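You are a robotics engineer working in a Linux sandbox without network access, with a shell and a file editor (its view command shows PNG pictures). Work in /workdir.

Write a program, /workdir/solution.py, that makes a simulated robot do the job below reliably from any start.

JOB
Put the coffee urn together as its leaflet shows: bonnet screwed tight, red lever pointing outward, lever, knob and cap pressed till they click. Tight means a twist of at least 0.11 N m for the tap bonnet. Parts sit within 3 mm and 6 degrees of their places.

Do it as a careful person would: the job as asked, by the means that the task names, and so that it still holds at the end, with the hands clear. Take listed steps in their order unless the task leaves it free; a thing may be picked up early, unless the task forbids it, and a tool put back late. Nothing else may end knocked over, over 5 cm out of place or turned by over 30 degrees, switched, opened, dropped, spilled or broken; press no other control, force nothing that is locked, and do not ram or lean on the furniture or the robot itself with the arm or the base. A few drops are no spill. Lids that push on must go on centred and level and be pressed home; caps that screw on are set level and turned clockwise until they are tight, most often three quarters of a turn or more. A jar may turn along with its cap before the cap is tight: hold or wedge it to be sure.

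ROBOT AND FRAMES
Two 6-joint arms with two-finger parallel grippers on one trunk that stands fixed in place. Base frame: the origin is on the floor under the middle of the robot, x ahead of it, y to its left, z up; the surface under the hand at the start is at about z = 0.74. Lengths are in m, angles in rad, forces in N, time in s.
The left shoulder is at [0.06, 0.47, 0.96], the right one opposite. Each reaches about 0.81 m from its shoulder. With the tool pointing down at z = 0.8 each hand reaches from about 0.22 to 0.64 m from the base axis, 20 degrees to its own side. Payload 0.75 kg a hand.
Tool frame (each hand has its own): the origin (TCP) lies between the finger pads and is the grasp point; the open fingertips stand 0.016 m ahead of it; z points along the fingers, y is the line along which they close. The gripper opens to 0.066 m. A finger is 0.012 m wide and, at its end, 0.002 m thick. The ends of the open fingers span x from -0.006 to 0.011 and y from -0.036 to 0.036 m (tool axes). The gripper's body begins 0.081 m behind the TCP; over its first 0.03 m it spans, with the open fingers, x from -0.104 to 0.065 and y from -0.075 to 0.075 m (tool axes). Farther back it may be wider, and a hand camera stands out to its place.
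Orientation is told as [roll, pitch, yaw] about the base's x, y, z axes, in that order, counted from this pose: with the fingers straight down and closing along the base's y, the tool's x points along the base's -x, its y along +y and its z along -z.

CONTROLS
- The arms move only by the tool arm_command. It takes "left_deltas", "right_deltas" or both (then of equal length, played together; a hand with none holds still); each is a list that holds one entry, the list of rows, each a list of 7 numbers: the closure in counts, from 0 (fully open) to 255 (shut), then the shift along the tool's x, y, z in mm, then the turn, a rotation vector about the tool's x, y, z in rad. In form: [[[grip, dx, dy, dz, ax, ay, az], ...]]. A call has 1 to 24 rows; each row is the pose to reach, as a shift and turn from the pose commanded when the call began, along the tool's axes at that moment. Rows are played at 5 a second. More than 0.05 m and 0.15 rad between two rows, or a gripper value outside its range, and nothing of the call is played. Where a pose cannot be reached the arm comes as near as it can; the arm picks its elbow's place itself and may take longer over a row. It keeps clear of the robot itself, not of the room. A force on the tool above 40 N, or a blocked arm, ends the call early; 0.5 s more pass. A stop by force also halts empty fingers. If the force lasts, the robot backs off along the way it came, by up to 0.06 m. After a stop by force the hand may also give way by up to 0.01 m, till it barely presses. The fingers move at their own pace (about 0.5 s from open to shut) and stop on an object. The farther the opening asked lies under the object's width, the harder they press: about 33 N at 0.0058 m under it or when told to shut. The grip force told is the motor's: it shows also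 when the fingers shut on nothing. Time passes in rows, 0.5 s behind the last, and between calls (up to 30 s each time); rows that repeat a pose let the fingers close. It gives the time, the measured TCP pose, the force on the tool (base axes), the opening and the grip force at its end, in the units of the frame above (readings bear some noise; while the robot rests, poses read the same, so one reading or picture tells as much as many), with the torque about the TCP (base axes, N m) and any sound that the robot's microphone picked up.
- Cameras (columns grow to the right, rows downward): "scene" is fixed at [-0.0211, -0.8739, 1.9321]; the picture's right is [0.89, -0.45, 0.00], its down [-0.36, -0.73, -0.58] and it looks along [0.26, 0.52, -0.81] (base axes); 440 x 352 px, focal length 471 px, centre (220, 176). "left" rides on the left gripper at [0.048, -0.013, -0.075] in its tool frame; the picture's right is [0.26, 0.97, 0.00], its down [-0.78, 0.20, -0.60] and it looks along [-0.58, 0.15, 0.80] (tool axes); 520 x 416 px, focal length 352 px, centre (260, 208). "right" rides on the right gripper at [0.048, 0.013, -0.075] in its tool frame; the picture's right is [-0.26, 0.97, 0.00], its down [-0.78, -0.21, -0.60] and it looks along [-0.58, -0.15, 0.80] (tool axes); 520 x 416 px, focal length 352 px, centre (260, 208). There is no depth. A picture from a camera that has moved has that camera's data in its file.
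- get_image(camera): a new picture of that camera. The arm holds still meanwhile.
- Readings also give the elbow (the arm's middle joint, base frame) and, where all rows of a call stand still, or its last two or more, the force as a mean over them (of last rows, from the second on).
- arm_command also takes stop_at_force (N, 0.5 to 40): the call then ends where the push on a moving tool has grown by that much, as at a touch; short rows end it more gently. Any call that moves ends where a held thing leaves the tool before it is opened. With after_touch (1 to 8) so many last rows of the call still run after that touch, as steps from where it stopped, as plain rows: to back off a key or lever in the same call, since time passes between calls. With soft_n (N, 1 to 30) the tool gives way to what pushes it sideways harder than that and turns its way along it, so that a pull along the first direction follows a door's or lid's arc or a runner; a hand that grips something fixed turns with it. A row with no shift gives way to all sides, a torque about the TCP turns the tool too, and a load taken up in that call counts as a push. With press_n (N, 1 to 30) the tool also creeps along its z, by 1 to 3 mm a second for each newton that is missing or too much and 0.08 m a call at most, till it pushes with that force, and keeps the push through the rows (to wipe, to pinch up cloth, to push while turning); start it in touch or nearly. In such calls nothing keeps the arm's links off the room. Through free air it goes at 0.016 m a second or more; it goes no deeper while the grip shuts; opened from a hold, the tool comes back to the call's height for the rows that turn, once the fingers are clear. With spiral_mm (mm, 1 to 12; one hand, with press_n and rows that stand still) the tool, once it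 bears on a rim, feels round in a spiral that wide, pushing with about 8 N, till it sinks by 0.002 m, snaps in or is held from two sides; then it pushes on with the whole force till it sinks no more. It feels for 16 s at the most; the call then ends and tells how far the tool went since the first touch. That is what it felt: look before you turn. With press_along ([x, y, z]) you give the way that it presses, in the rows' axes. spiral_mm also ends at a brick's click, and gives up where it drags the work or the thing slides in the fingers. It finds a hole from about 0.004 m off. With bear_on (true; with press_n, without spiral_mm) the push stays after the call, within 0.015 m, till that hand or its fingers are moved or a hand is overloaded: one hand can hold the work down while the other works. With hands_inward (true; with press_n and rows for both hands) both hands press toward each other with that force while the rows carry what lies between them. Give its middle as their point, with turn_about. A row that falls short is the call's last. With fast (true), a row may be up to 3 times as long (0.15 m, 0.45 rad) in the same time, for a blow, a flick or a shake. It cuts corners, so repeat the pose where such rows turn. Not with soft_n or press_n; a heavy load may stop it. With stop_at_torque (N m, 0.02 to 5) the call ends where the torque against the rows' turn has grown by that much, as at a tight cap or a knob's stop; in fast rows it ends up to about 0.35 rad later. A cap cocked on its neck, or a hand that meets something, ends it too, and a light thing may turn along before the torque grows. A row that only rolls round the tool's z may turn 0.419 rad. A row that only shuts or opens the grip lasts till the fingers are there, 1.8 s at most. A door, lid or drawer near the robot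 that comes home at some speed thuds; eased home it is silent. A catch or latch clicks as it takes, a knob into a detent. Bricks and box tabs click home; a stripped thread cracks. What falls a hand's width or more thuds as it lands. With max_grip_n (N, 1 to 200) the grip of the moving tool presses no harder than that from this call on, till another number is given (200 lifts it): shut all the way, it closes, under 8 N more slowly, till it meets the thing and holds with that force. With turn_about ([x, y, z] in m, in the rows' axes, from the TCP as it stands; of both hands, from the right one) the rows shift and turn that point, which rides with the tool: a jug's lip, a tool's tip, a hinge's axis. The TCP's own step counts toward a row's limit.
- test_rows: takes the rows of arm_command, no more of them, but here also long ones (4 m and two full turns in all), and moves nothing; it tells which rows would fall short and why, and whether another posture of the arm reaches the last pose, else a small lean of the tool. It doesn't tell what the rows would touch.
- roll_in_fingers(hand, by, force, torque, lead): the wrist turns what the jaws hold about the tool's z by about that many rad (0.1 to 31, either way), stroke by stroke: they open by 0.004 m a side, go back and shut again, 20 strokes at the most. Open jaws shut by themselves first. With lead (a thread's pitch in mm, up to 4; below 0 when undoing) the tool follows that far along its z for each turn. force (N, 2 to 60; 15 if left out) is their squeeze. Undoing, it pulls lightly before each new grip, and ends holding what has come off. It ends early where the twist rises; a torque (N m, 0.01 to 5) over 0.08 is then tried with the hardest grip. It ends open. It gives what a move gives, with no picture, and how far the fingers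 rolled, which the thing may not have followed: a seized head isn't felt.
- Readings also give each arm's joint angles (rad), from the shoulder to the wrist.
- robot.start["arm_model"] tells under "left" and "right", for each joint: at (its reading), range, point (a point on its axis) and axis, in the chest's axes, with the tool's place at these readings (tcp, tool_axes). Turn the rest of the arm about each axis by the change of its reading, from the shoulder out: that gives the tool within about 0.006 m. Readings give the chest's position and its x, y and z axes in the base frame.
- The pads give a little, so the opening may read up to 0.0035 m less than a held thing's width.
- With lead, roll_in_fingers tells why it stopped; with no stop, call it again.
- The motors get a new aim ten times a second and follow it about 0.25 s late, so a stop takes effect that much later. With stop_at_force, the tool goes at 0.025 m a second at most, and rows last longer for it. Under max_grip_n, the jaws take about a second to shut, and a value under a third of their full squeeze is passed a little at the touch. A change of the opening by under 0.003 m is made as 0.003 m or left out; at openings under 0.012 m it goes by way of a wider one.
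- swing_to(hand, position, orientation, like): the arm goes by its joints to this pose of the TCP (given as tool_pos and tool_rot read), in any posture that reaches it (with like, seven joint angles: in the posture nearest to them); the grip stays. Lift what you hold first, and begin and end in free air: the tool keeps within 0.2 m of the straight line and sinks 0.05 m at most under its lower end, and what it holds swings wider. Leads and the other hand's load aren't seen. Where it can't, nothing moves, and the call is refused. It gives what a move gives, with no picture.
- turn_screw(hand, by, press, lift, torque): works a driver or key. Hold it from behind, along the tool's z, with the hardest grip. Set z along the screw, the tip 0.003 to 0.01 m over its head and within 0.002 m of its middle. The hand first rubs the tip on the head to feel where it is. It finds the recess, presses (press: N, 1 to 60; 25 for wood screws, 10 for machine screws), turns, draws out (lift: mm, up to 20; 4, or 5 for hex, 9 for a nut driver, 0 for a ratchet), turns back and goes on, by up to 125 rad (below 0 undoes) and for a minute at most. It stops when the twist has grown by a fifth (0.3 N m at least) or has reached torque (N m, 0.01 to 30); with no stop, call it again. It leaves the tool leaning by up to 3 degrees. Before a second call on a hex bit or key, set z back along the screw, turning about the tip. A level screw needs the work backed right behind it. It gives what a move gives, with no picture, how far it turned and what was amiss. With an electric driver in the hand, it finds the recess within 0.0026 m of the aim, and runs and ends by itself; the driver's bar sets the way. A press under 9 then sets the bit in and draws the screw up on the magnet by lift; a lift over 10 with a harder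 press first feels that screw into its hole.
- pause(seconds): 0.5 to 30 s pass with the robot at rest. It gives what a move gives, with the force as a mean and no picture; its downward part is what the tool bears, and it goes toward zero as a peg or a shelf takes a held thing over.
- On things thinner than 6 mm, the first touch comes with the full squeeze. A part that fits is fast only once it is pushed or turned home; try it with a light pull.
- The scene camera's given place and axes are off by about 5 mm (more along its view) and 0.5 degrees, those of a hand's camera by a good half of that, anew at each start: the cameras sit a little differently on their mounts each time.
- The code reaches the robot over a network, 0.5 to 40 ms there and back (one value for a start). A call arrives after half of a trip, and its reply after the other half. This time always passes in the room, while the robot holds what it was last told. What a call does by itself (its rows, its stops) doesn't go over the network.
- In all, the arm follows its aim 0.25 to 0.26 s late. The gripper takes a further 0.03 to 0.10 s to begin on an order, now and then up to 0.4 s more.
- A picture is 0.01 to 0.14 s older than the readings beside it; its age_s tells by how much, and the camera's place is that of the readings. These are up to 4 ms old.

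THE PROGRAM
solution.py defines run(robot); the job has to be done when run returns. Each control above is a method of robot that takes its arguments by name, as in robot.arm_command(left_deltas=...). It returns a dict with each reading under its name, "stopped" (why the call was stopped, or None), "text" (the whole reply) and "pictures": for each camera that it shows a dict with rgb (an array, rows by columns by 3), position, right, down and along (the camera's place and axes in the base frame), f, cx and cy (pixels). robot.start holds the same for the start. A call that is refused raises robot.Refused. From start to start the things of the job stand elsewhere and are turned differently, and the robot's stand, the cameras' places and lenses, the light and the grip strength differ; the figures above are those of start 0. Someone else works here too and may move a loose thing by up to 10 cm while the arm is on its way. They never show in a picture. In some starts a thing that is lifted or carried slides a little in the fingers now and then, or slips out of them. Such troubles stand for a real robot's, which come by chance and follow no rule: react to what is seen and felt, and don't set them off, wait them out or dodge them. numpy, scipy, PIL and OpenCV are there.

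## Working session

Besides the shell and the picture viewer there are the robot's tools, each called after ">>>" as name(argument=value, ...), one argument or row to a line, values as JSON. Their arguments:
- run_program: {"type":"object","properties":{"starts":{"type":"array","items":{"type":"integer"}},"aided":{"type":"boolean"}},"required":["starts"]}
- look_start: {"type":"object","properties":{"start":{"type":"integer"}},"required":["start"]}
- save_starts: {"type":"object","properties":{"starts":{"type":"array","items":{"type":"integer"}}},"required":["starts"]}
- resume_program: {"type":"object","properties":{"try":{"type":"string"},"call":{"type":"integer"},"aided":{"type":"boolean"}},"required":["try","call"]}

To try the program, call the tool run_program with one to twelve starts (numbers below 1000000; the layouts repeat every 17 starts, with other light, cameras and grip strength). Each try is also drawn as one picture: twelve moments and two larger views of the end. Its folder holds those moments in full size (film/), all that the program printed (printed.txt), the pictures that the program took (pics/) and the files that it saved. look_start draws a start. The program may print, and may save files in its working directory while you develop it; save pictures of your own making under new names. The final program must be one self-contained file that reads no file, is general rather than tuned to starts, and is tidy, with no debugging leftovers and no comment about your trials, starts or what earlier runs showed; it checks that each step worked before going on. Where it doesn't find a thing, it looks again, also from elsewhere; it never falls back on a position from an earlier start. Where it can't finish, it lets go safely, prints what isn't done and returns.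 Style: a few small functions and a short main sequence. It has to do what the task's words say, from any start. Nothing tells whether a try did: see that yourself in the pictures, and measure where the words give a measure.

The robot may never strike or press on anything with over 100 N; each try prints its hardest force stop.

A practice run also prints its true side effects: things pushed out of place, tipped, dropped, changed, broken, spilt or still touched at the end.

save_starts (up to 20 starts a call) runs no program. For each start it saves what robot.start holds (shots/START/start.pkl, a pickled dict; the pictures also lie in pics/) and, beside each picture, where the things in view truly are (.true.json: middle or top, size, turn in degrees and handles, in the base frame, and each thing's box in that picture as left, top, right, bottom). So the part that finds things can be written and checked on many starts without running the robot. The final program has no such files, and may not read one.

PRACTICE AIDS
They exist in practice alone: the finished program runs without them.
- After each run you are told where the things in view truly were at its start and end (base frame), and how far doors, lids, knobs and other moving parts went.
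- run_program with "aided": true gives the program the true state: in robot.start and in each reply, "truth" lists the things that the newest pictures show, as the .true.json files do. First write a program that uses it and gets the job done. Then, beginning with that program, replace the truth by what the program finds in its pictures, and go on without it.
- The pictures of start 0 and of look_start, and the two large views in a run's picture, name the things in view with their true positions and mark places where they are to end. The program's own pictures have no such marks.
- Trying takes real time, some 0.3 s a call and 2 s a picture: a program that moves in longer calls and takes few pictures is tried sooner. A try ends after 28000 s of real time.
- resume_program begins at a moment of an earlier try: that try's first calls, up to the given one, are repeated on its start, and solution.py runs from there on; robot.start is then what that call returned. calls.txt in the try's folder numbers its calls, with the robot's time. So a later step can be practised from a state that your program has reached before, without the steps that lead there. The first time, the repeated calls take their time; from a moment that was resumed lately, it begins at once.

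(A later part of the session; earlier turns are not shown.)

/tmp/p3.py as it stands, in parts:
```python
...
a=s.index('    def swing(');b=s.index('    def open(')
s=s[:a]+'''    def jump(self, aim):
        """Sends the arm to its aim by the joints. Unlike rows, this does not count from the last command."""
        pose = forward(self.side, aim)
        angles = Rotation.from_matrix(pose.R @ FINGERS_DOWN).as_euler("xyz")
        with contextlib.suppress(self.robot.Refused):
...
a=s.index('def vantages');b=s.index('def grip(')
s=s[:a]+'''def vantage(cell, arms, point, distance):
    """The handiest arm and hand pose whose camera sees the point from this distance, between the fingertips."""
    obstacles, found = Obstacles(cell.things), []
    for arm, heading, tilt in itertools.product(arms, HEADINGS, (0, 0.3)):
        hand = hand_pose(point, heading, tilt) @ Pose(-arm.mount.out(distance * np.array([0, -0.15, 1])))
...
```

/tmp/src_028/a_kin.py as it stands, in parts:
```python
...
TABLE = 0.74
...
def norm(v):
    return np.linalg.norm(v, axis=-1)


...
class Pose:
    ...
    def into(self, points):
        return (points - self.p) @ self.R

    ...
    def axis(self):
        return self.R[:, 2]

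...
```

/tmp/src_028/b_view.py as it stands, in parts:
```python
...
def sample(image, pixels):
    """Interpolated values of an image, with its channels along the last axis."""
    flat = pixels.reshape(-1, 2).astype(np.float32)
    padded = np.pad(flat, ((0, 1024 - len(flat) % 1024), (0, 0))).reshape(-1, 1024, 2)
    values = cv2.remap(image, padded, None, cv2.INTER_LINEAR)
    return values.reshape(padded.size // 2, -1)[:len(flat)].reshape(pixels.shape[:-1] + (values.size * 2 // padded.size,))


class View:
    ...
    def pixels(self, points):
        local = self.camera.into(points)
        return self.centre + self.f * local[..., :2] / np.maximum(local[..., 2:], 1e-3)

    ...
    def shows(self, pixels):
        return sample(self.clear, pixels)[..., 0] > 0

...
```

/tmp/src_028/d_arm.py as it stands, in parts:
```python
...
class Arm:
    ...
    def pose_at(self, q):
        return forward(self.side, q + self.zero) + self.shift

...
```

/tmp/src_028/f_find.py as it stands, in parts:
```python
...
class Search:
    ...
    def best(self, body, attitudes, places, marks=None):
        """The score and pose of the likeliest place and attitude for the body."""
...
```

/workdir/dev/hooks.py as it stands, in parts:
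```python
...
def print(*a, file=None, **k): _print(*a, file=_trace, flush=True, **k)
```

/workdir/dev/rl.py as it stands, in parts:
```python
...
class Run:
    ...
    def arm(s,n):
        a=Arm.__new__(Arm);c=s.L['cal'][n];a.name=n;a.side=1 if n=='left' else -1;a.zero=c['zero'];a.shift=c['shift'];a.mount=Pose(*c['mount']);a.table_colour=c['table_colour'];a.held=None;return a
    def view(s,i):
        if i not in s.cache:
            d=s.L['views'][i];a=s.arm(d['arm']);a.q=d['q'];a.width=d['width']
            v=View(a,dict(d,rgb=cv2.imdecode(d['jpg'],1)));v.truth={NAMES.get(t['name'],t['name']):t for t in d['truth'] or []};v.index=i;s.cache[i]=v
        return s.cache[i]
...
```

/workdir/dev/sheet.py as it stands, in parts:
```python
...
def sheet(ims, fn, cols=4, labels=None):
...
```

```bash
cd /workdir/dev; python3 - <<'E'
from rl import *
r=Run('028_start134');a=r.arm('right')
for m in r.L['moves']:
    if 292<m['t']<345 and m['arm']=='right':
        p=a.pose_at(m['q']);print(round(m['t'],1),(p.p*1e3).round(),p.axis.round(2),(m['q']*57.3).round(),len(m['aims']),round(m['w']*1e3),m['held'],np.round(m['F']),[e[:30] for e in m['extra'] if 'icture' not in e][:1])
print([ (i,v['t'],[(t['centre'],t['tilt']) for t in v['truth'] or [] if t['name']=='tap bonnet']) for i,v in enumerate(r.L['views']) if 42<=i<48])
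E
grep -n "swing_to" /workdir/runs/028_start134/calls.txt | sed -n 1,14p
```

```text
294.3 [ 529.0 -366.0  969.0] [ 0.8  0.2 -0.6] [ 12.0   3.0 123.0 -88.0  -1.0  70.0] 25 36 bonnet [-4.0 -0.0  0.0] ['right hand out of reach, appro']
295.6 [ 529.0 -366.0  969.0] [ 0.8  0.2 -0.6] [ 12.0   3.0 123.0 -91.0  -1.0  73.0] 2 36 bonnet [-4.0  0.0  1.0] []
298.5 [ 491.0 -372.0  984.0] [ 0.8  0.2 -0.6] [  12.0   -6.0  130.0 -105.0   -1.0   94.0] 6 36 bonnet [ 0.0  1.0 -1.0] []
315.2 [ 263.0 -100.0  862.0] [-0.6  0.1 -0.8] [  47.0   36.0   84.0   31.0   86.0 -134.0] 65 36 bonnet [-4.0 -4.0  1.0] []
317.4 [ 261.0 -101.0  808.0] [-0.6  0.1 -0.8] [  47.0   41.0   87.0   32.0   79.0 -138.0] 3 36 bonnet [2.0 1.0 1.0] []
319.6 [ 260.0 -100.0  776.0] [-0.6  0.1 -0.8] [  47.0   45.0   87.0   32.0   75.0 -140.0] 5 36 bonnet [-1.0 -1.0 -2.0] []
321.1 [ 260.0 -100.0  773.0] [-0.6  0.1 -0.8] [  47.0   45.0   87.0   32.0   75.0 -140.0] 4 36 bonnet [-0.0 -0.0  0.0] []
322.7 [ 260.0 -100.0  773.0] [-0.6  0.1 -0.8] [  47.0   45.0   87.0   32.0   74.0 -140.0] 4 36 bonnet [2.0 2.0 3.0] []
324.4 [ 260.0 -100.0  772.0] [-0.6  0.1 -0.8] [  47.0   45.0   87.0   32.0   74.0 -140.0] 4 36 bonnet [2.0 2.0 3.0] []
325.5 [ 260.0 -100.0  773.0] [-0.6  0.1 -0.8] [  47.0   45.0   87.0   32.0   74.0 -140.0] 2 36 bonnet [ 1.0  1.0 -0.0] []
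326.9 [ 260.0 -100.0  773.0] [-0.6  0.1 -0.8] [  47.0   45.0   87.0   32.0   75.0 -140.0] 1 53 None [-1.0  0.0 -1.0] ['heard: thud']
329.1 [ 288.0 -103.0  828.0] [-0.6  0.1 -0.8] [  45.0   41.0   81.0   30.0   84.0 -137.0] 7 53 None [ 1.0  0.0 -2.0] []
337.8 [ 271.0 -421.0 1079.0] [ 0.3  0.3 -0.9] [ -8.0 -41.0 126.0  23.0  78.0 -54.0] 20 53 None [ 3.0 -0.0  3.0] []
338.8 [ 271.0 -421.0 1079.0] [ 0.3  0.3 -0.9] [ -8.0 -41.0 126.0  23.0  78.0 -53.0] 1 66 None [-1.0  0.0 -1.0] []
342.9 [ 381.0 -162.0 1030.0] [ 0.1 -0.5 -0.9] [ 53.0  31.0  56.0 -22.0 111.0 -53.0] 17 66 None [-5.0 -6.0 -3.0] []
[(42, 280.4, [([0.341, -0.415, 0.761], 0)]), (43, 317.4, [([0.261, -0.1, 0.793], 1)]), (44, 342.9, [([0.154, -0.144, 0.064], 90)]), (45, 348.4, [([0.154, -0.144, 0.064], 90)]), (46, 353.9, [([0.154, -0.144, 0.064], 90)]), (47, 356.6, [([0.154, -0.144, 0.064], 90)])]
4:4 4.5 s swing_to
6:6 10.6 s swing_to
153:153 275.2 s swing_to
169:169 316.1 s swing_to
235:235 510.6 s swing_to
294:294 664.0 s swing_to
345:345 811.4 s swing_to
394:394 973.2 s swing_to
452:452 1130.3 s swing_to
555:555 1427.8 s swing_to
```

```bash
cd /workdir/dev; cat > t42.py <<'E'
from rl import *
def ortho(r,n=20):
    x,y=np.mgrid[.8:.1:-.003,.75:-.75:-.003];P=np.dstack([x,y,0*x+TABLE]);best=np.full(x.shape,9.);im=np.zeros(x.shape+(3,),np.uint8)
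    for i in range(n):
        v=r.view(i);px=v.pixels(P);d=norm(P-v.camera.p);ok=v.shows(px)&(d<best)&(v.camera.into(P)[...,2]>.05)
        im[ok]=sample(gam(v.rgb),px)[ok];best[ok]=d[ok]
    for xx in (.2,.3): im[int((.8-xx)/.003),::4]=(255,0,0)
    return im
N=sys.argv[1:];sheet([ortho(Run(n)) for n in N],'/workdir/view/a.png',3,N)
E
python3 t42.py 028_start134 028_start132 028_start139 027_start124 027_start125 027_start128 027_start129 027_start130 027_start131
```

```text
(no output)
```

View /workdir/view/a.png

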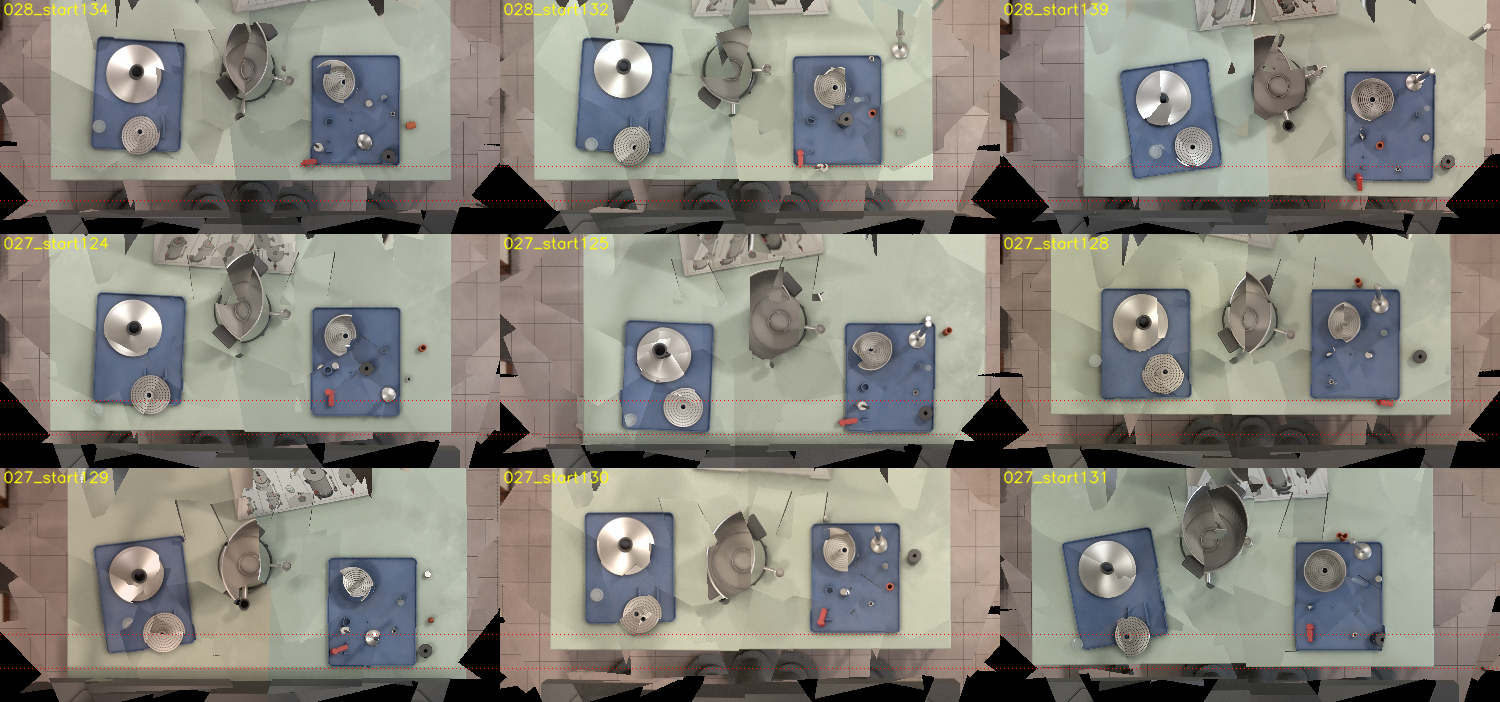

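```bash
cd /workdir; ls; wc -l src/*.py; cat dev/mk.sh
```

```text
__pycache__
dev
pics
runs
shots
solution.py
src
start0
view
  161 src/a_kin.py
  175 src/b_view.py
  247 src/c_model.py
  137 src/d_arm.py
  328 src/e_plan.py
  123 src/f_find.py
  149 src/g_cell.py
  231 src/h_moves.py
  285 src/i_steps.py
   47 src/j_main.py
 1883 total
#!/bin/bash
# usage: mk.sh [dev tails...]
cd /workdir; cat src/*.py > solution.py; for t in "$@"; do cat dev/$t.py >> solution.py; done; python3 -m py_compile solution.py && wc -l solution.py
```

```bash
cd /workdir; cat src/a_kin.py src/b_view.py src/c_model.py
```

```text
"""Assembles the coffee urn with two arms, guided by the hand cameras."""
import contextlib
import itertools
from dataclasses import dataclass, replace

import cv2
import numpy as np
from scipy.optimize import least_squares
from scipy.spatial.transform import Rotation

MM = 0.001
TABLE = 0.74
UP = np.array([0.0, 0.0, 1.0])
FINGERS_DOWN = np.diag([-1.0, 1.0, -1.0])
JOINT_LOW = np.array([-3.0, -1.75, 0.36, -2.9, -1.75, -2.95])
JOINT_HIGH = np.array([3.0, 1.18, 3.0, 2.9, 2.13, 2.95])
JOINT_STIFFNESS = np.array([50, 265, 227, 12, 37, 10])


class Trouble(Exception):
    """A step did not work out."""


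# ---------------------------------------------------------------- geometry

def rot(vector):
    return cv2.Rodrigues(np.asarray(vector, float))[0]


def rotvec(R):
    return Rotation.from_matrix(R).as_rotvec()


def rot_y(a):
    return rot([0, a, 0])


def rot_z(a):
    return rot([0, 0, a])


def wrap(a):
    return (a + np.pi) % (2 * np.pi) - np.pi


def norm(v):
    return np.linalg.norm(v, axis=-1)


def unit(v):
    return v / (norm(v)[..., None] + 1e-12)


def bearing(v):
    return np.arctan2(v[1], v[0])


class Pose:
    """A rigid frame. `a @ b` chains frames and `a + v` shifts one."""

    def __init__(self, p=(0, 0, 0), R=np.eye(3)):
        self.p, self.R = np.array(p, float), R

    def __matmul__(self, other):
        return Pose(self.out(other.p), self.R @ other.R)

    def __add__(self, shift):
        return Pose(self.p + shift, self.R)

    def inv(self):
        return Pose(-self.p @ self.R, self.R.T)

    def out(self, points):
        return points @ self.R.T + self.p

    def into(self, points):
        return (points - self.p) @ self.R

    def nudged(self, twist):
        return Pose(self.p + twist[:3], rot(twist[3:]) @ self.R)

    def twist_to(self, other):
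        return np.r_[other.p - self.p, rotvec(other.R @ self.R.T)]

    def turned(self, angle, centre):
        return Pose(centre, rot_z(angle)) @ (self + -centre)

    @property
    def axis(self):
        return self.R[:, 2]

    @property
    def yaw(self):
        return bearing(self.R[:, 0])

    @property
    def lean(self):
        return np.arccos(np.clip(self.R[2, 2], -1, 1))


def hand_pose(p, heading, tilt):
    """Fingers down at p, their tips leaning by tilt toward the heading."""
    return Pose(p, rot_z(heading) @ rot_y(-tilt) @ FINGERS_DOWN)


# -------------------------------------------------------------- kinematics

def shoulder(side):
    return np.array([0.06, 0.47 * side, 0.96])


def links(side, q):
    """The tool's pose, and each joint's axis and place. side: 1 left, -1 right."""
    waist = rot_z(-side * q[0])
    upper = waist @ rot_y(q[1])
    fore = upper @ rot_y(q[2])
    rolled = fore @ rot_z(-side * q[3])
    tool = rolled @ rot_y(q[4]) @ rot_z(-side * q[5])
    top = shoulder(side)
    elbow = top + upper @ [0.05955, 0, 0.3]
    wrist = elbow + 0.3 * fore[:, 2]
    axes = [-side * UP, waist[:, 1], waist[:, 1], -side * fore[:, 2], rolled[:, 1], -side * tool[:, 2]]
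    places = [top, top, elbow, wrist, wrist, wrist]
    return Pose(wrist + 0.1997 * tool[:, 2], tool), np.array(axes), np.array(places)


def forward(side, q):
    return links(side, q)[0]


def jacobian(side, q):
    tool, axes, places = links(side, q)
    return np.c_[np.cross(axes, tool.p - places), axes].T


def inverse(side, pose, like=np.zeros(6)):
    """Joint angles for a pose, with the elbow up and the forearm rolled much like `like`. Out of reach, the arm is stretched."""
    wrist = pose.p - 0.1997 * pose.axis - shoulder(side)
    upper, fore, crook = np.hypot(0.05955, 0.3), 0.3, np.arctan2(0.05955, 0.3)
    bend = np.arccos(np.clip((wrist @ wrist - upper**2 - fore**2) / (2 * upper * fore), -1, 1))
    lift = np.arctan2(norm(wrist[:2]), wrist[2]) - np.arctan2(fore * np.sin(bend), upper + fore * np.cos(bend))
    M = (rot_z(bearing(wrist)) @ rot_y(lift + bend)).T @ pose.R
    roll, pitch, spin = -side * bearing(M[:, 2]), np.arccos(np.clip(M[2, 2], -1, 1)), -side * np.arctan2(M[2, 1], -M[2, 0])
    if abs(wrap(roll - like[3])) > np.pi / 2:
        roll, pitch, spin = wrap(roll + np.pi), -pitch, wrap(spin + np.pi)
    return np.array([-side * bearing(wrist), lift - crook, bend + crook, roll, pitch, spin])


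def joint_room(q):
    """How far (rad) the joints stay from the ends of their range and from a straight wrist."""
    return min((q - JOINT_LOW).min(), (JOINT_HIGH - q).min(), abs(q[4]) - 0.25)


def sag_and_friction(side, q):
    """How far each joint rests off its aim under gravity, and the half width of its friction band."""
    tool, axes, places = links(side, q)
    masses = [(0.8, places[1:3].mean(0), 2), (0.9, places[2:4].mean(0), 3), (0.9, tool.out(np.array([-0.012, 0, -0.115])), 6)]
    load = sum((np.cross(centre - places, -9.81 * mass * UP) * axes).sum(1) * (np.arange(6) < joints) for mass, centre, joints in masses)
    sag = load * [0, 2.4, 1.9, 5, 5, 5]
    friction = [1.3, 3.5, 6.5, 4.3, 3.5, 3.5] + np.abs(load) * [0, 1.4, 0, 0, 0, 0]
    return sag / 1000, friction / 1000


# ---------------------------------------------------------------- pictures

def nominal_mount(side):
    along, right = np.array([-0.5767, 0.1528 * side, 0.8025]), np.array([0.2561 * side, 0.9666, 0])
    return Pose([0.0481, -0.0129 * side, -0.075], Rotation.from_matrix(np.c_[right, np.cross(along, right), along]).as_matrix())


def finger_outline(sign, width):
    """A finger's silhouette in the tool frame: root, three corners of the tip, root."""
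    corners = np.array([(24.6, 24.3, -55), (7.5, 1.8, 16), (7.5, 0, 16), (-2.1, 0, 16), (-22.1, 4.2, -55)])
    return (corners * MM + [0, width / 2, 0]) * [1, sign, 1]


def sample(image, pixels):
    """Interpolated values of an image, with its channels along the last axis."""
    flat = pixels.reshape(-1, 2).astype(np.float32)
    padded = np.pad(flat, ((0, 1024 - len(flat) % 1024), (0, 0))).reshape(-1, 1024, 2)
    values = cv2.remap(image, padded, None, cv2.INTER_LINEAR)
    return values.reshape(padded.size // 2, -1)[:len(flat)].reshape(pixels.shape[:-1] + (values.size * 2 // padded.size,))


class View:
    """A hand camera's picture with the readings that go with it."""

    def __init__(self, arm, picture):
        self.arm, self.q, self.width = arm, arm.q, arm.width
        self.rgb, self.f = picture["rgb"], picture["f"]
        self.centre = np.array([picture["cx"], picture["cy"]]) - 0.5
        smooth = cv2.GaussianBlur(np.sqrt(self.rgb.astype(np.float32) + 4), (0, 0), 0.8) * 8
        self.slopes = cv2.Sobel(smooth, -1, 1, 0, ksize=1), cv2.Sobel(smooth, -1, 0, 1, ksize=1)
        self.place()
        self.mask_fingers()

    def place(self):
        self.tool = self.arm.pose_at(self.q)
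        self.camera = self.tool @ self.arm.mount

    def mask_fingers(self):
        hidden = np.zeros(self.rgb.shape[:2], np.uint8)
        for sign in (-1, 1):
            rear = np.array([(21, 7, -35), (21, 60, -35), (-28, 5, -76), (-28, 90, -76)]) * MM
            solid = np.r_[finger_outline(sign, self.width), (rear + [0, self.width / 2, 0]) * [1, sign, 1]]
            pixels = self.pixels(self.tool.out(solid)).round().astype(np.int32)
            for corners in (pixels[:5], pixels[4:]):
                cv2.fillConvexPoly(hidden, cv2.convexHull(corners), 1)
        self.clear = 1 - cv2.dilate(hidden, np.ones((7, 7)))
        self.clear[:3] = self.clear[-3:] = self.clear[:, :3] = self.clear[:, -3:] = 0

    def tints(self):
        """Brightness, blueness and redness of each pixel, all relative to the table's."""
        logs = np.log(cv2.GaussianBlur(self.rgb.astype(np.float32) + 6, (0, 0), 0.7) / self.arm.table_colour)
        return (logs @ [[0, 0, 1], [1, -1, -1], [0, 1, 0]]).astype(np.float32)

    def pixels(self, points):
        local = self.camera.into(points)
        return self.centre + self.f * local[..., :2] / np.maximum(local[..., 2:], 1e-3)

    def on_level(self, pixels, z):
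        """Where the rays through these pixels meet the height z."""
        rays = np.c_[(pixels - self.centre) / self.f, np.ones(len(pixels))] @ self.camera.R.T
        return self.camera.p + rays * (z - self.camera.p[2]) / np.minimum(rays[:, 2:], -1e-3)

    def shows(self, pixels):
        return sample(self.clear, pixels)[..., 0] > 0

    def normals(self, points, tangents):
        pixels = self.pixels(points)
        along = unit(self.pixels(points + 1e-4 * tangents) - pixels)
        return pixels, along[..., ::-1] * [-1, 1]

    def edge_strength(self, pixels, normals):
        """How much more the picture changes across an edge than along it."""
        gx, gy = (sample(slope, pixels) for slope in self.slopes)
        nx, ny = normals[..., :1].astype(np.float32), normals[..., 1:].astype(np.float32)
        return np.maximum(norm(gx * nx + gy * ny) - norm(gx * ny - gy * nx), 0) / np.sqrt(3)

    def nearest_edges(self, pixels, normals, reach):
        """Distance along each normal to the likeliest edge, and a weight for it."""
        steps = np.arange(-reach - 0.5, reach + 0.51, 0.5)
        strength = self.edge_strength(pixels[:, None] + normals[:, None] * steps[:, None], normals[:, None])
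        before, here, after = strength[:, :-2], strength[:, 1:-1], strength[:, 2:]
        score = ((here >= before) & (here > after)) * here / (here + 4) * np.exp(-1.4 * (steps[1:-1] / reach) ** 2)
        best = np.arange(len(pixels)), score.argmax(1)
        a, b, c = before[best], here[best], after[best]
        distance = steps[1:-1][best[1]] + 0.25 * np.clip((a - c) / np.minimum(a - 2 * b + c, -1e-6), -1, 1)
        return distance, (score[best] > 0) * (b / (b + 4)) ** 2 / (1 + (distance / (0.3 * reach)) ** 2)


# ------------------------------------------------------------- calibration

def calibrate_mount(arm, views):
    """Places the camera on the hand so that the open fingers appear where they do."""
    brightest = cv2.GaussianBlur(np.max([view.rgb for view in views], 0)[..., 1], (0, 0), 0.7)
    dark = (brightest < 0.65 * np.median(brightest[:80])).astype(np.uint8)
    outside, inside = (cv2.distanceTransform(part, cv2.DIST_L2, 5) for part in (1 - dark, dark))
    distance = cv2.GaussianBlur(outside - inside + (dark - 0.5).astype(np.float32), (0, 0), 1)
    points = []
    for sign in (-1, 1):
        root, outer, inner, far, far_root = finger_outline(sign, arm.width)
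        points += [np.linspace(outer, 0.55 * outer + 0.45 * root, 14), np.linspace(inner, far, 8)[1:-1],
                   np.linspace(far, 0.5 * (far + far_root), 14)]
    points, view = np.vstack(points), views[0]

    def misfit(shift):
        arm.mount = nominal_mount(arm.side) + shift * MM
        view.place()
        return np.r_[sample(distance, view.pixels(view.tool.out(points)))[:, 0], shift / 3]

    starts = [np.array(shift, float) for shift in itertools.product((-4, 4), repeat=3)]
    fits = [least_squares(misfit, start, loss="cauchy", diff_step=0.03) for start in starts]
    misfit(min(fits, key=lambda result: result.cost).x)


def calibrate_colour(arm, views):
    """Learns how the bare table looks to this camera."""
    grid = np.mgrid[10:510:8, 10:400:8].reshape(2, -1).T.astype(float)
    colours = []
    for view in views:
        x, y, _ = view.on_level(grid, TABLE).T
        colours.append(sample(view.rgb, grid[view.shows(grid) & (x > 0.2) & (x < 0.7) & (np.abs(y) < 0.5)]))
    colours = np.vstack(colours) + 6.0
    arm.table_colour = np.median(colours[colours[:, 2] < 0.98 * colours[:, 1]], 0)


def tray_border(view):
    """Pixels where the blue tray meets the green table."""
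    _, blue, red = view.tints().transpose(2, 0, 1)
    tray = cv2.morphologyEx((blue > 0.2).astype(np.uint8), cv2.MORPH_OPEN, np.ones((3, 3)))
    table = cv2.erode((np.hypot(blue, red) < 0.07).astype(np.uint8), np.ones((5, 5)))
    near = cv2.dilate(table, np.ones((11, 11))) & cv2.dilate(cv2.erode(tray, np.ones((9, 9))), np.ones((15, 15)))
    rims = cv2.findContours(tray, cv2.RETR_EXTERNAL, cv2.CHAIN_APPROX_NONE)[0]
    pixels = np.vstack([np.zeros((0, 2), int)] + [rim[::3, 0] for rim in rims if len(rim) > 150])
    pixels = pixels[near[pixels[:, 1], pixels[:, 0]] > 0].astype(float)
    ground = view.on_level(pixels, TABLE)
    return pixels[view.shows(pixels) & (ground[:, 1] * view.arm.side > 0) & (norm(ground - view.camera.p) < 0.6)]


def outside_tray(tray, points):
    """Signed distance of points from a tray's outline, seen from above."""
    beyond = np.abs(tray.into(points)[..., :2]) - [0.1505, 0.1205]
    return norm(np.maximum(beyond, 0)) + np.minimum(beyond.max(-1), 0) - 0.012


def calibrate_arm(arm, views):
    """Finds the joints' zero errors that make all views agree on the tray. Returns the tray's pose."""
    borders = [tray_border(view) for view in views]
    if sum(len(border) > 30 for border in borders) < 3:
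        raise Trouble("a tray is not in view")
    mount = arm.mount
    spread = np.r_[0.02, 0.007, 0.007, [0.04] * 3, [0.0007] * 3, [0.005] * 3, 0.008, 0.003]

    def misfit(x):
        arm.zero, twist, shift = np.split(x[3:] * spread, [6, 12])
        arm.mount, arm.shift = mount.nudged(twist), np.r_[shift, 0]
        tray, errors = Pose([x[0], x[1], TABLE], rot_z(x[2])), []
        for view, border in zip(views, borders):
            view.place()
            errors.append(np.min([outside_tray(tray, view.on_level(border, TABLE + z)) for z in (0.002, 0.012)], 0))
        return np.concatenate(errors) + 0.0004, tray

    def cost(x, scale):
        errors = misfit(x)[0] / scale
        tool_error = np.mean([view.tool.p - forward(arm.side, view.q).p for view in views], 0)[:2] - [-0.0015, 0]
        return np.r_[0.25 * np.sign(errors) * np.sqrt(np.log1p(errors**2)), x[3:], tool_error / 0.003]

    ground = np.vstack([view.on_level(border, TABLE) for view, border in zip(views, borders)])
    x = np.r_[np.percentile(ground[:, :2], (3, 97), axis=0).mean(0), np.zeros(15)]
    for scale in (0.02, 0.008, 0.003, 0.001):
        x = least_squares(cost, x, args=[scale], x_scale=np.r_[0.01, 0.01, 0.03, np.ones(14)], max_nfev=15).x
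    errors, tray = misfit(x)
    if np.mean(np.abs(errors) < 0.002) < 0.6:
        raise Trouble("the views disagree about a tray")
    return tray


# ------------------------------------------------------------------ shapes

class Lathe:
    """A solid of revolution, given by (radius, height) corners in mm, standing at (x, y)."""

    def __init__(self, corners, at=(0, 0)):
        self.corners = np.array(corners, float).reshape(-1, 2) * MM
        self.origin = Pose(np.r_[at, 0] * MM)
        self.radius, self.top = self.corners.max(0)

    def outline(self, eye, step):
        """Points and tangents of the creases and of the silhouette seen from the eye."""
        pieces, facing = [], bearing(eye)
        for r, z in self.corners[self.corners[:, 0] > 0]:
            a = facing + np.linspace(0, 2 * np.pi, int(np.clip(2 * np.pi * r / step, 10, 120)), endpoint=False)
            pieces.append(np.c_[r * np.cos(a), r * np.sin(a), z + 0 * a, -np.sin(a), np.cos(a), 0 * a])
        for (r0, z0), (r1, z1) in zip(self.corners, self.corners[1:]):
            if z1 - z0 > 0.002:
                cosine = (r0 + (r1 - r0) * (eye[2] - z0) / (z1 - z0)) / (norm(eye[:2]) + 1e-9)
                for a in facing + np.arccos(cosine) * np.array([-1, 1]) if abs(cosine) < 1 else ():
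                    ends = [[(r + 3e-5) * np.cos(a), (r + 3e-5) * np.sin(a), z] for r, z in ((r0, z0), (r1, z1))]
                    pieces.append(segment(*np.array(ends), step))
        return np.vstack(pieces)

    def hides(self, points, eye):
        rays = unit(eye - points)
        (r0, z0), (dr, dz) = self.corners[:-1].T, np.diff(self.corners, axis=0).T
        (x, y, z), (dx, dy, dh) = points.T[:, :, None], rays.T[:, :, None] + 1e-9
        flat = dz == 0
        t = (z0 - z) / dh
        r = np.hypot(x + t * dx, y + t * dy)
        hit = flat & (t > 4e-4) & ((r - r0) * (r - r0 - dr) <= 0)
        dz = np.where(flat, 1, dz)
        g, h = r0 + dr / dz * (z - z0), dr / dz * dh
        a, b, c = dx**2 + dy**2 - h**2 + 1e-12, x * dx + y * dy - g * h, x**2 + y**2 - g**2
        discriminant = b * b - a * c
        for sign in (-1, 1):
            t = (sign * np.sqrt(np.abs(discriminant)) - b) / a
            hit |= ~flat & (discriminant > 1e-12) & (t > 4e-4) & (np.abs((z + t * dh - z0) / dz - 0.5) <= 0.5)
        return hit.any(1)

    def distance(self, points, slim):
        """Its hollows count as free only for the points marked as slim."""
        r, z = norm(points[:, :2])[:, None], points[:, 2:]
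        low, high = np.minimum(self.corners[:-1], self.corners[1:]), np.maximum(self.corners[:-1], self.corners[1:])
        inner = np.where(slim[:, None] & (low[:, 0] > 0), low[:, 0], -1)
        gaps = np.maximum(np.maximum(r - high[:, 0], inner - r), np.maximum(z - high[:, 1], -z))
        return gaps.min(1)


class Box:
    """A block between two corners in mm, turned by an angle about the vertical."""

    def __init__(self, low, high, angle=0):
        low, high = np.array(low) * MM, np.array(high) * MM
        self.half, self.origin = (high - low) / 2, Pose(R=rot_z(angle)) @ Pose((low + high) / 2)
        self.radius, self.top = norm(self.half[:2]), high[2]

    def outline(self, eye, step):
        corners = np.array(list(itertools.product((-1, 1), repeat=3)))
        return np.vstack([segment(a * self.half, b * self.half, step)
                          for a, b in itertools.combinations(corners, 2) if (a != b).sum() == 1])

    def hides(self, points, eye):
        rays = unit(eye - points) + 1e-9
        enter, leave = ((sign * np.sign(rays) * (self.half - 1e-4) - points) / rays for sign in (-1, 1))
        return leave.min(1) > np.maximum(enter.max(1), 0)

    def distance(self, points, slim):
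        return (np.abs(points) - self.half).max(1)


def segment(a, b, step):
    count = int(np.clip(norm(b - a) / step, 1, 40))
    return np.c_[a + (b - a) * (np.arange(count)[:, None] + 0.5) / count, np.tile(unit(b - a), (count, 1))]


def peg(x, y, radius, top):
    return Lathe([0, 0, radius, 0, radius, top, 0, top], (x, y))


TAP, GAUGE, POT = (133, 0), (0, 124), (0, 0)
SHAPES = {
    "pot": [Lathe([0, 5, 85.7, 5, 85.7, 26, 80, 27, 80, 174.5, 77.2, 174.5, 77.2, 38, 0, 38])],
    "handles": [Box((78, -21.5, 147), (101.5, 21.5, 155.5), angle) for angle in np.radians([-40, 140])],
    "tap": [Lathe([0, 19.5, 5, 19.5, 5, 35.5, 13.6, 35.5, 13.8, 71, 10.4, 71, 8.9, 69.5, 8.9, 46, 0, 46], TAP)],
    "gauge": [Lathe([0, 34.5, 13.8, 34.5, 13.8, 58.3, 11.8, 58.3, 10.4, 57, 10.4, 46, 0, 46], GAUGE)],
    "plunger": [Lathe([0, 0, 7, 0, 8.5, 1.5, 8.5, 27, 11.7, 27, 11.7, 29.3, 3.4, 29.3, 3.4, 65, 0, 65])],
    "spring": [Lathe([4.4, 0, 6.2, 0, 6.2, 16.3, 4.4, 16.3, 4.4, 0])],
    "bonnet": [Lathe([0, 19, 14.5, 19, 14.5, 0, 18.3, 0, 18.3, 33.6, 5.9, 33.6, 4.2, 31.8, 4.2, 20, 0, 20])],
    "lever": [Lathe([0, 0, 9, 0, 9, 19.8, 0, 19.8]), Box((6.5, -6.5, 9), (41, 6.5, 17.9))],
    "seal": [Lathe([6.3, 1.3, 7.6, 0, 8.7, 0, 10, 1.3, 10, 25.2, 8.7, 26.5, 7.6, 26.5, 6.3, 25.2, 6.3, 1.3])],
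    "tube": [Lathe([0, 0, 6, 0, 6, 31, 6, 46, 6, 61, 6, 76, 6, 91, 6, 122, 0, 122])],
    "cap": [Lathe([0, 12, 6.3, 12, 6.3, 0, 10, 0, 10, 13, 10, 15.5, 8.5, 17, 0, 17])],
    "pump": [Lathe([0, 0, 22, 0, 24.8, 3.6, 6, 16.6, 6, 66, 11, 66, 11, 68.5, 6, 68.5, 6, 144, 4.5, 145.7, 0, 145.7])],
    "basket": [Lathe([0, 0, 55, 0, 55, 47.4, 52.3, 47.4, 52.3, 3.6, 9.8, 3.6, 9.8, 45.5, 6.5, 45.5, 6.5, 1, 0, 1])],
    "spreader": [Lathe([0, 0, 57, 0, 57, 3, 11.7, 3, 11.7, 19, 6.6, 19, 6.6, 1, 0, 1])],
    "lid": [Lathe([0, 0, 75, 0, 75, 9, 83.4, 9, 83.4, 10.5, 20, 23.4, 20, 38.4, 14.1, 38.4, 14.1, 20.5, 0, 20.5])],
    "knob": [Lathe([0, 0, 11.5, 0, 13.3, 1.7, 13.3, 11, 18, 11, 18, 24.8, 13, 29.7, 0, 29.7])],
    "right tray": [peg(35, -85, 9.6, 29), peg(-29.5, 80.5, 12, 18)],
}
TRAY_RIM = [Box((-163, -133, 0), (163, 133, 4))] + [Box((x - 3, -133, 0), (x + 3, 133, 12.5)) for x in (-160, 160)] \
    + [Box((-163, y - 3, 0), (163, y + 3, 12.5)) for y in (-130, 130)]
FITTINGS = {
    "pot": [Box((78, -7, 36), (125, 7, 58), angle) for angle in (0, np.pi / 2)],
    "right tray": TRAY_RIM + [peg(-30.5, 15.5, 4, 14), peg(-92, 78.5, 4, 14), Box((-127, 69, 0), (-120, 88, 15))],
    "left tray": TRAY_RIM + [Box((-126, y - 4, 0), (-55, y + 4, 12)) for y in (-80.5, 0)],
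}
GLASS = ("tube", "knob")


class Body:
    """A thing of known shape, with its pose and the uncertainty of that pose. It may carry further pieces."""

    def __init__(self, name, pose, pieces=None):
        self.name, self.pose = name, pose
        self.pieces = pieces or {name: Pose()}
        self.covariance = spread(3 * MM, 2 * MM, 0.02, 0.03)
        self.pinch = np.zeros(3)  # the direction in which it is squashed; its square is the share lost

    @property
    def fallen(self):
        return self.pose.lean > 1

    @property
    def middle(self):
        return self.pose.out(np.array([0.016 * (self.name == "lever"), 0, SHAPES[self.name][0].top / 2]))

    def solids(self, *catalogues):
        for name, place in self.pieces.items():
            for catalogue in catalogues:
                for solid in catalogue.get(name, ()):
                    yield name, solid, self.pose @ place @ solid.origin

    def outline(self):
        return np.vstack([frame.out(solid.outline(UP + 1, 0.008)[:, :3]) for _, solid, frame in self.solids(SHAPES)])

    def only(self, names):
        return Body(self.name, self.pose, {name: place for name, place in self.pieces.items() if name in names})

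    def edges(self, view, others=(), gap=2.5):
        """Visible points of the outline with their tangents, about `gap` pixels apart."""
        eye, outlines = view.camera.p, []
        screens = [entry for body in (self, *others) if norm(body.pose.p - self.pose.p) < 0.3 for entry in body.solids(SHAPES)]
        for name, solid, frame in self.solids(SHAPES):
            outline = solid.outline(frame.into(eye), gap * norm(frame.p - eye) / view.f)
            outline = np.c_[frame.out(outline[:, :3]), outline[:, 3:] @ frame.R.T]
            for other, screen, place in screens:
                if other == name or other not in GLASS:
                    outline = outline[~screen.hides(place.into(outline[:, :3]), place.into(eye))]
            outlines.append(outline)
        (points, tangents), pinch = np.hsplit(np.vstack(outlines), 2), self.pose.R @ self.pinch
        return points - np.outer((points - self.pose.p) @ pinch, pinch), tangents


def spread(sideways, height, lean, turn):
    return np.diag(np.square([sideways, sideways, height, lean, lean, turn]))


# ----------------------------------------------------------------- fitting

CAMERA_DOUBT = spread(0.15 * MM, 0.15 * MM, 0, 0)


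def outline_match(view, pixels, normals):
    """How well outlines, given along the leading axes, show in the picture: from 0 to 1."""
    shown, strength = view.shows(pixels), view.edge_strength(pixels, normals)
    return (shown * strength / (strength + 4)).sum(-1) / (shown.sum(-1) + 6)


def image_motion(view, points, normals):
    """Pixels that points move along their normals for each metre of shift."""
    local = view.camera.into(points)
    return (np.c_[normals, -(normals * local[:, :2]).sum(1) / local[:, 2]] * view.f / local[:, 2:]) @ view.camera.R.T


def shown_edges(body, view, others):
    points, tangents = body.edges(view, others)
    pixels, normals = view.normals(points, tangents)
    shown = view.shows(pixels)
    return points[shown], pixels[shown], normals[shown]


def match(body, views, others=()):
    outlines = [(view, *shown_edges(body, view, [other for other in others if other is not body])[1:]) for view in views]
    return np.average([outline_match(*entry) for entry in outlines], weights=[len(entry[1]) + 1 for entry in outlines])


def best_shift(body, views, others):
    """The shift, within the body's uncertainty, at which its outline shows best."""
    outlines = [(view, *shown_edges(body, view, others)) for view in views]
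    outlines = [entry for entry in outlines if len(entry[1]) >= 12]
    if not outlines:
        return None
    variances, axes = np.linalg.eigh(body.covariance[:3, :3])
    pixel = min(np.median(norm(points - view.camera.p)) / view.f for view, points, _, _ in outlines)
    step = max(1.5 * pixel, 0.3 * variances.prod() ** (1 / 6))
    grid = np.array(list(itertools.product(*(step * np.arange(-n, n + 1) for n in 3 * np.sqrt(variances) // step))))
    unlikely = (grid**2 / variances).sum(1)
    shifts, score = grid[unlikely < 10] @ axes.T, -0.005 * unlikely[unlikely < 10]
    for view, points, _, normals in outlines:
        some = slice(None, None, 1 + len(points) // 140)
        score += outline_match(view, view.pixels(points[some] + shifts[:, None]), normals[some]) / len(outlines)
    return shifts[score.argmax()]


def refit(body, views, others=(), together=False):
    """Updates the body's pose from pictures, if need be together with the others that hide parts of it.
    Returns how well its outline shows, or 0 when it is out of view."""
    def move(pose):
        for other in others if together else ():
            other.pose = pose @ body.pose.inv() @ other.pose
        body.pose = pose

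    others = [other for other in others if other is not body]
    prior, certainty = body.pose, np.linalg.inv(body.covariance)
    shift = best_shift(body, views, others)
    if shift is None:
        return 0.0
    move(prior + shift)
    for reach in (7, 5, 4, 3, 2, 2):
        information, pull = certainty.copy(), certainty @ body.pose.twist_to(prior)
        for view in views:
            points, pixels, normals = shown_edges(body, view, others)
            distance, weight = view.nearest_edges(pixels, normals, reach)
            weight *= 60 / (weight.sum() + 60)
            motion = image_motion(view, points, normals)
            rows = np.c_[motion, np.cross(points - body.pose.p, motion)]
            evidence = rows.T @ (rows * weight[:, None])
            doubt = np.linalg.inv(np.eye(6) + evidence @ CAMERA_DOUBT)
            information += doubt @ evidence
            pull += doubt @ rows.T @ (weight * distance)
        move(body.pose.nudged(np.linalg.solve(information, pull)))
    body.covariance = np.linalg.inv((information + information.T) / 2)
    return match(body, views, others)


def refit_among(body, views, others, guesses, convincing=0.55):
    """Refits from guesses (pose, uncertainty, handicap) until one is convincing, and keeps the best."""
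    fits = []
    for body.pose, body.covariance, handicap in guesses:
        fits.append((refit(body, views, others) - handicap, body.pose))
        score, body.pose = max(fits, key=lambda fit: fit[0])
        if len(fits) > 1 and score > convincing:
            break
```

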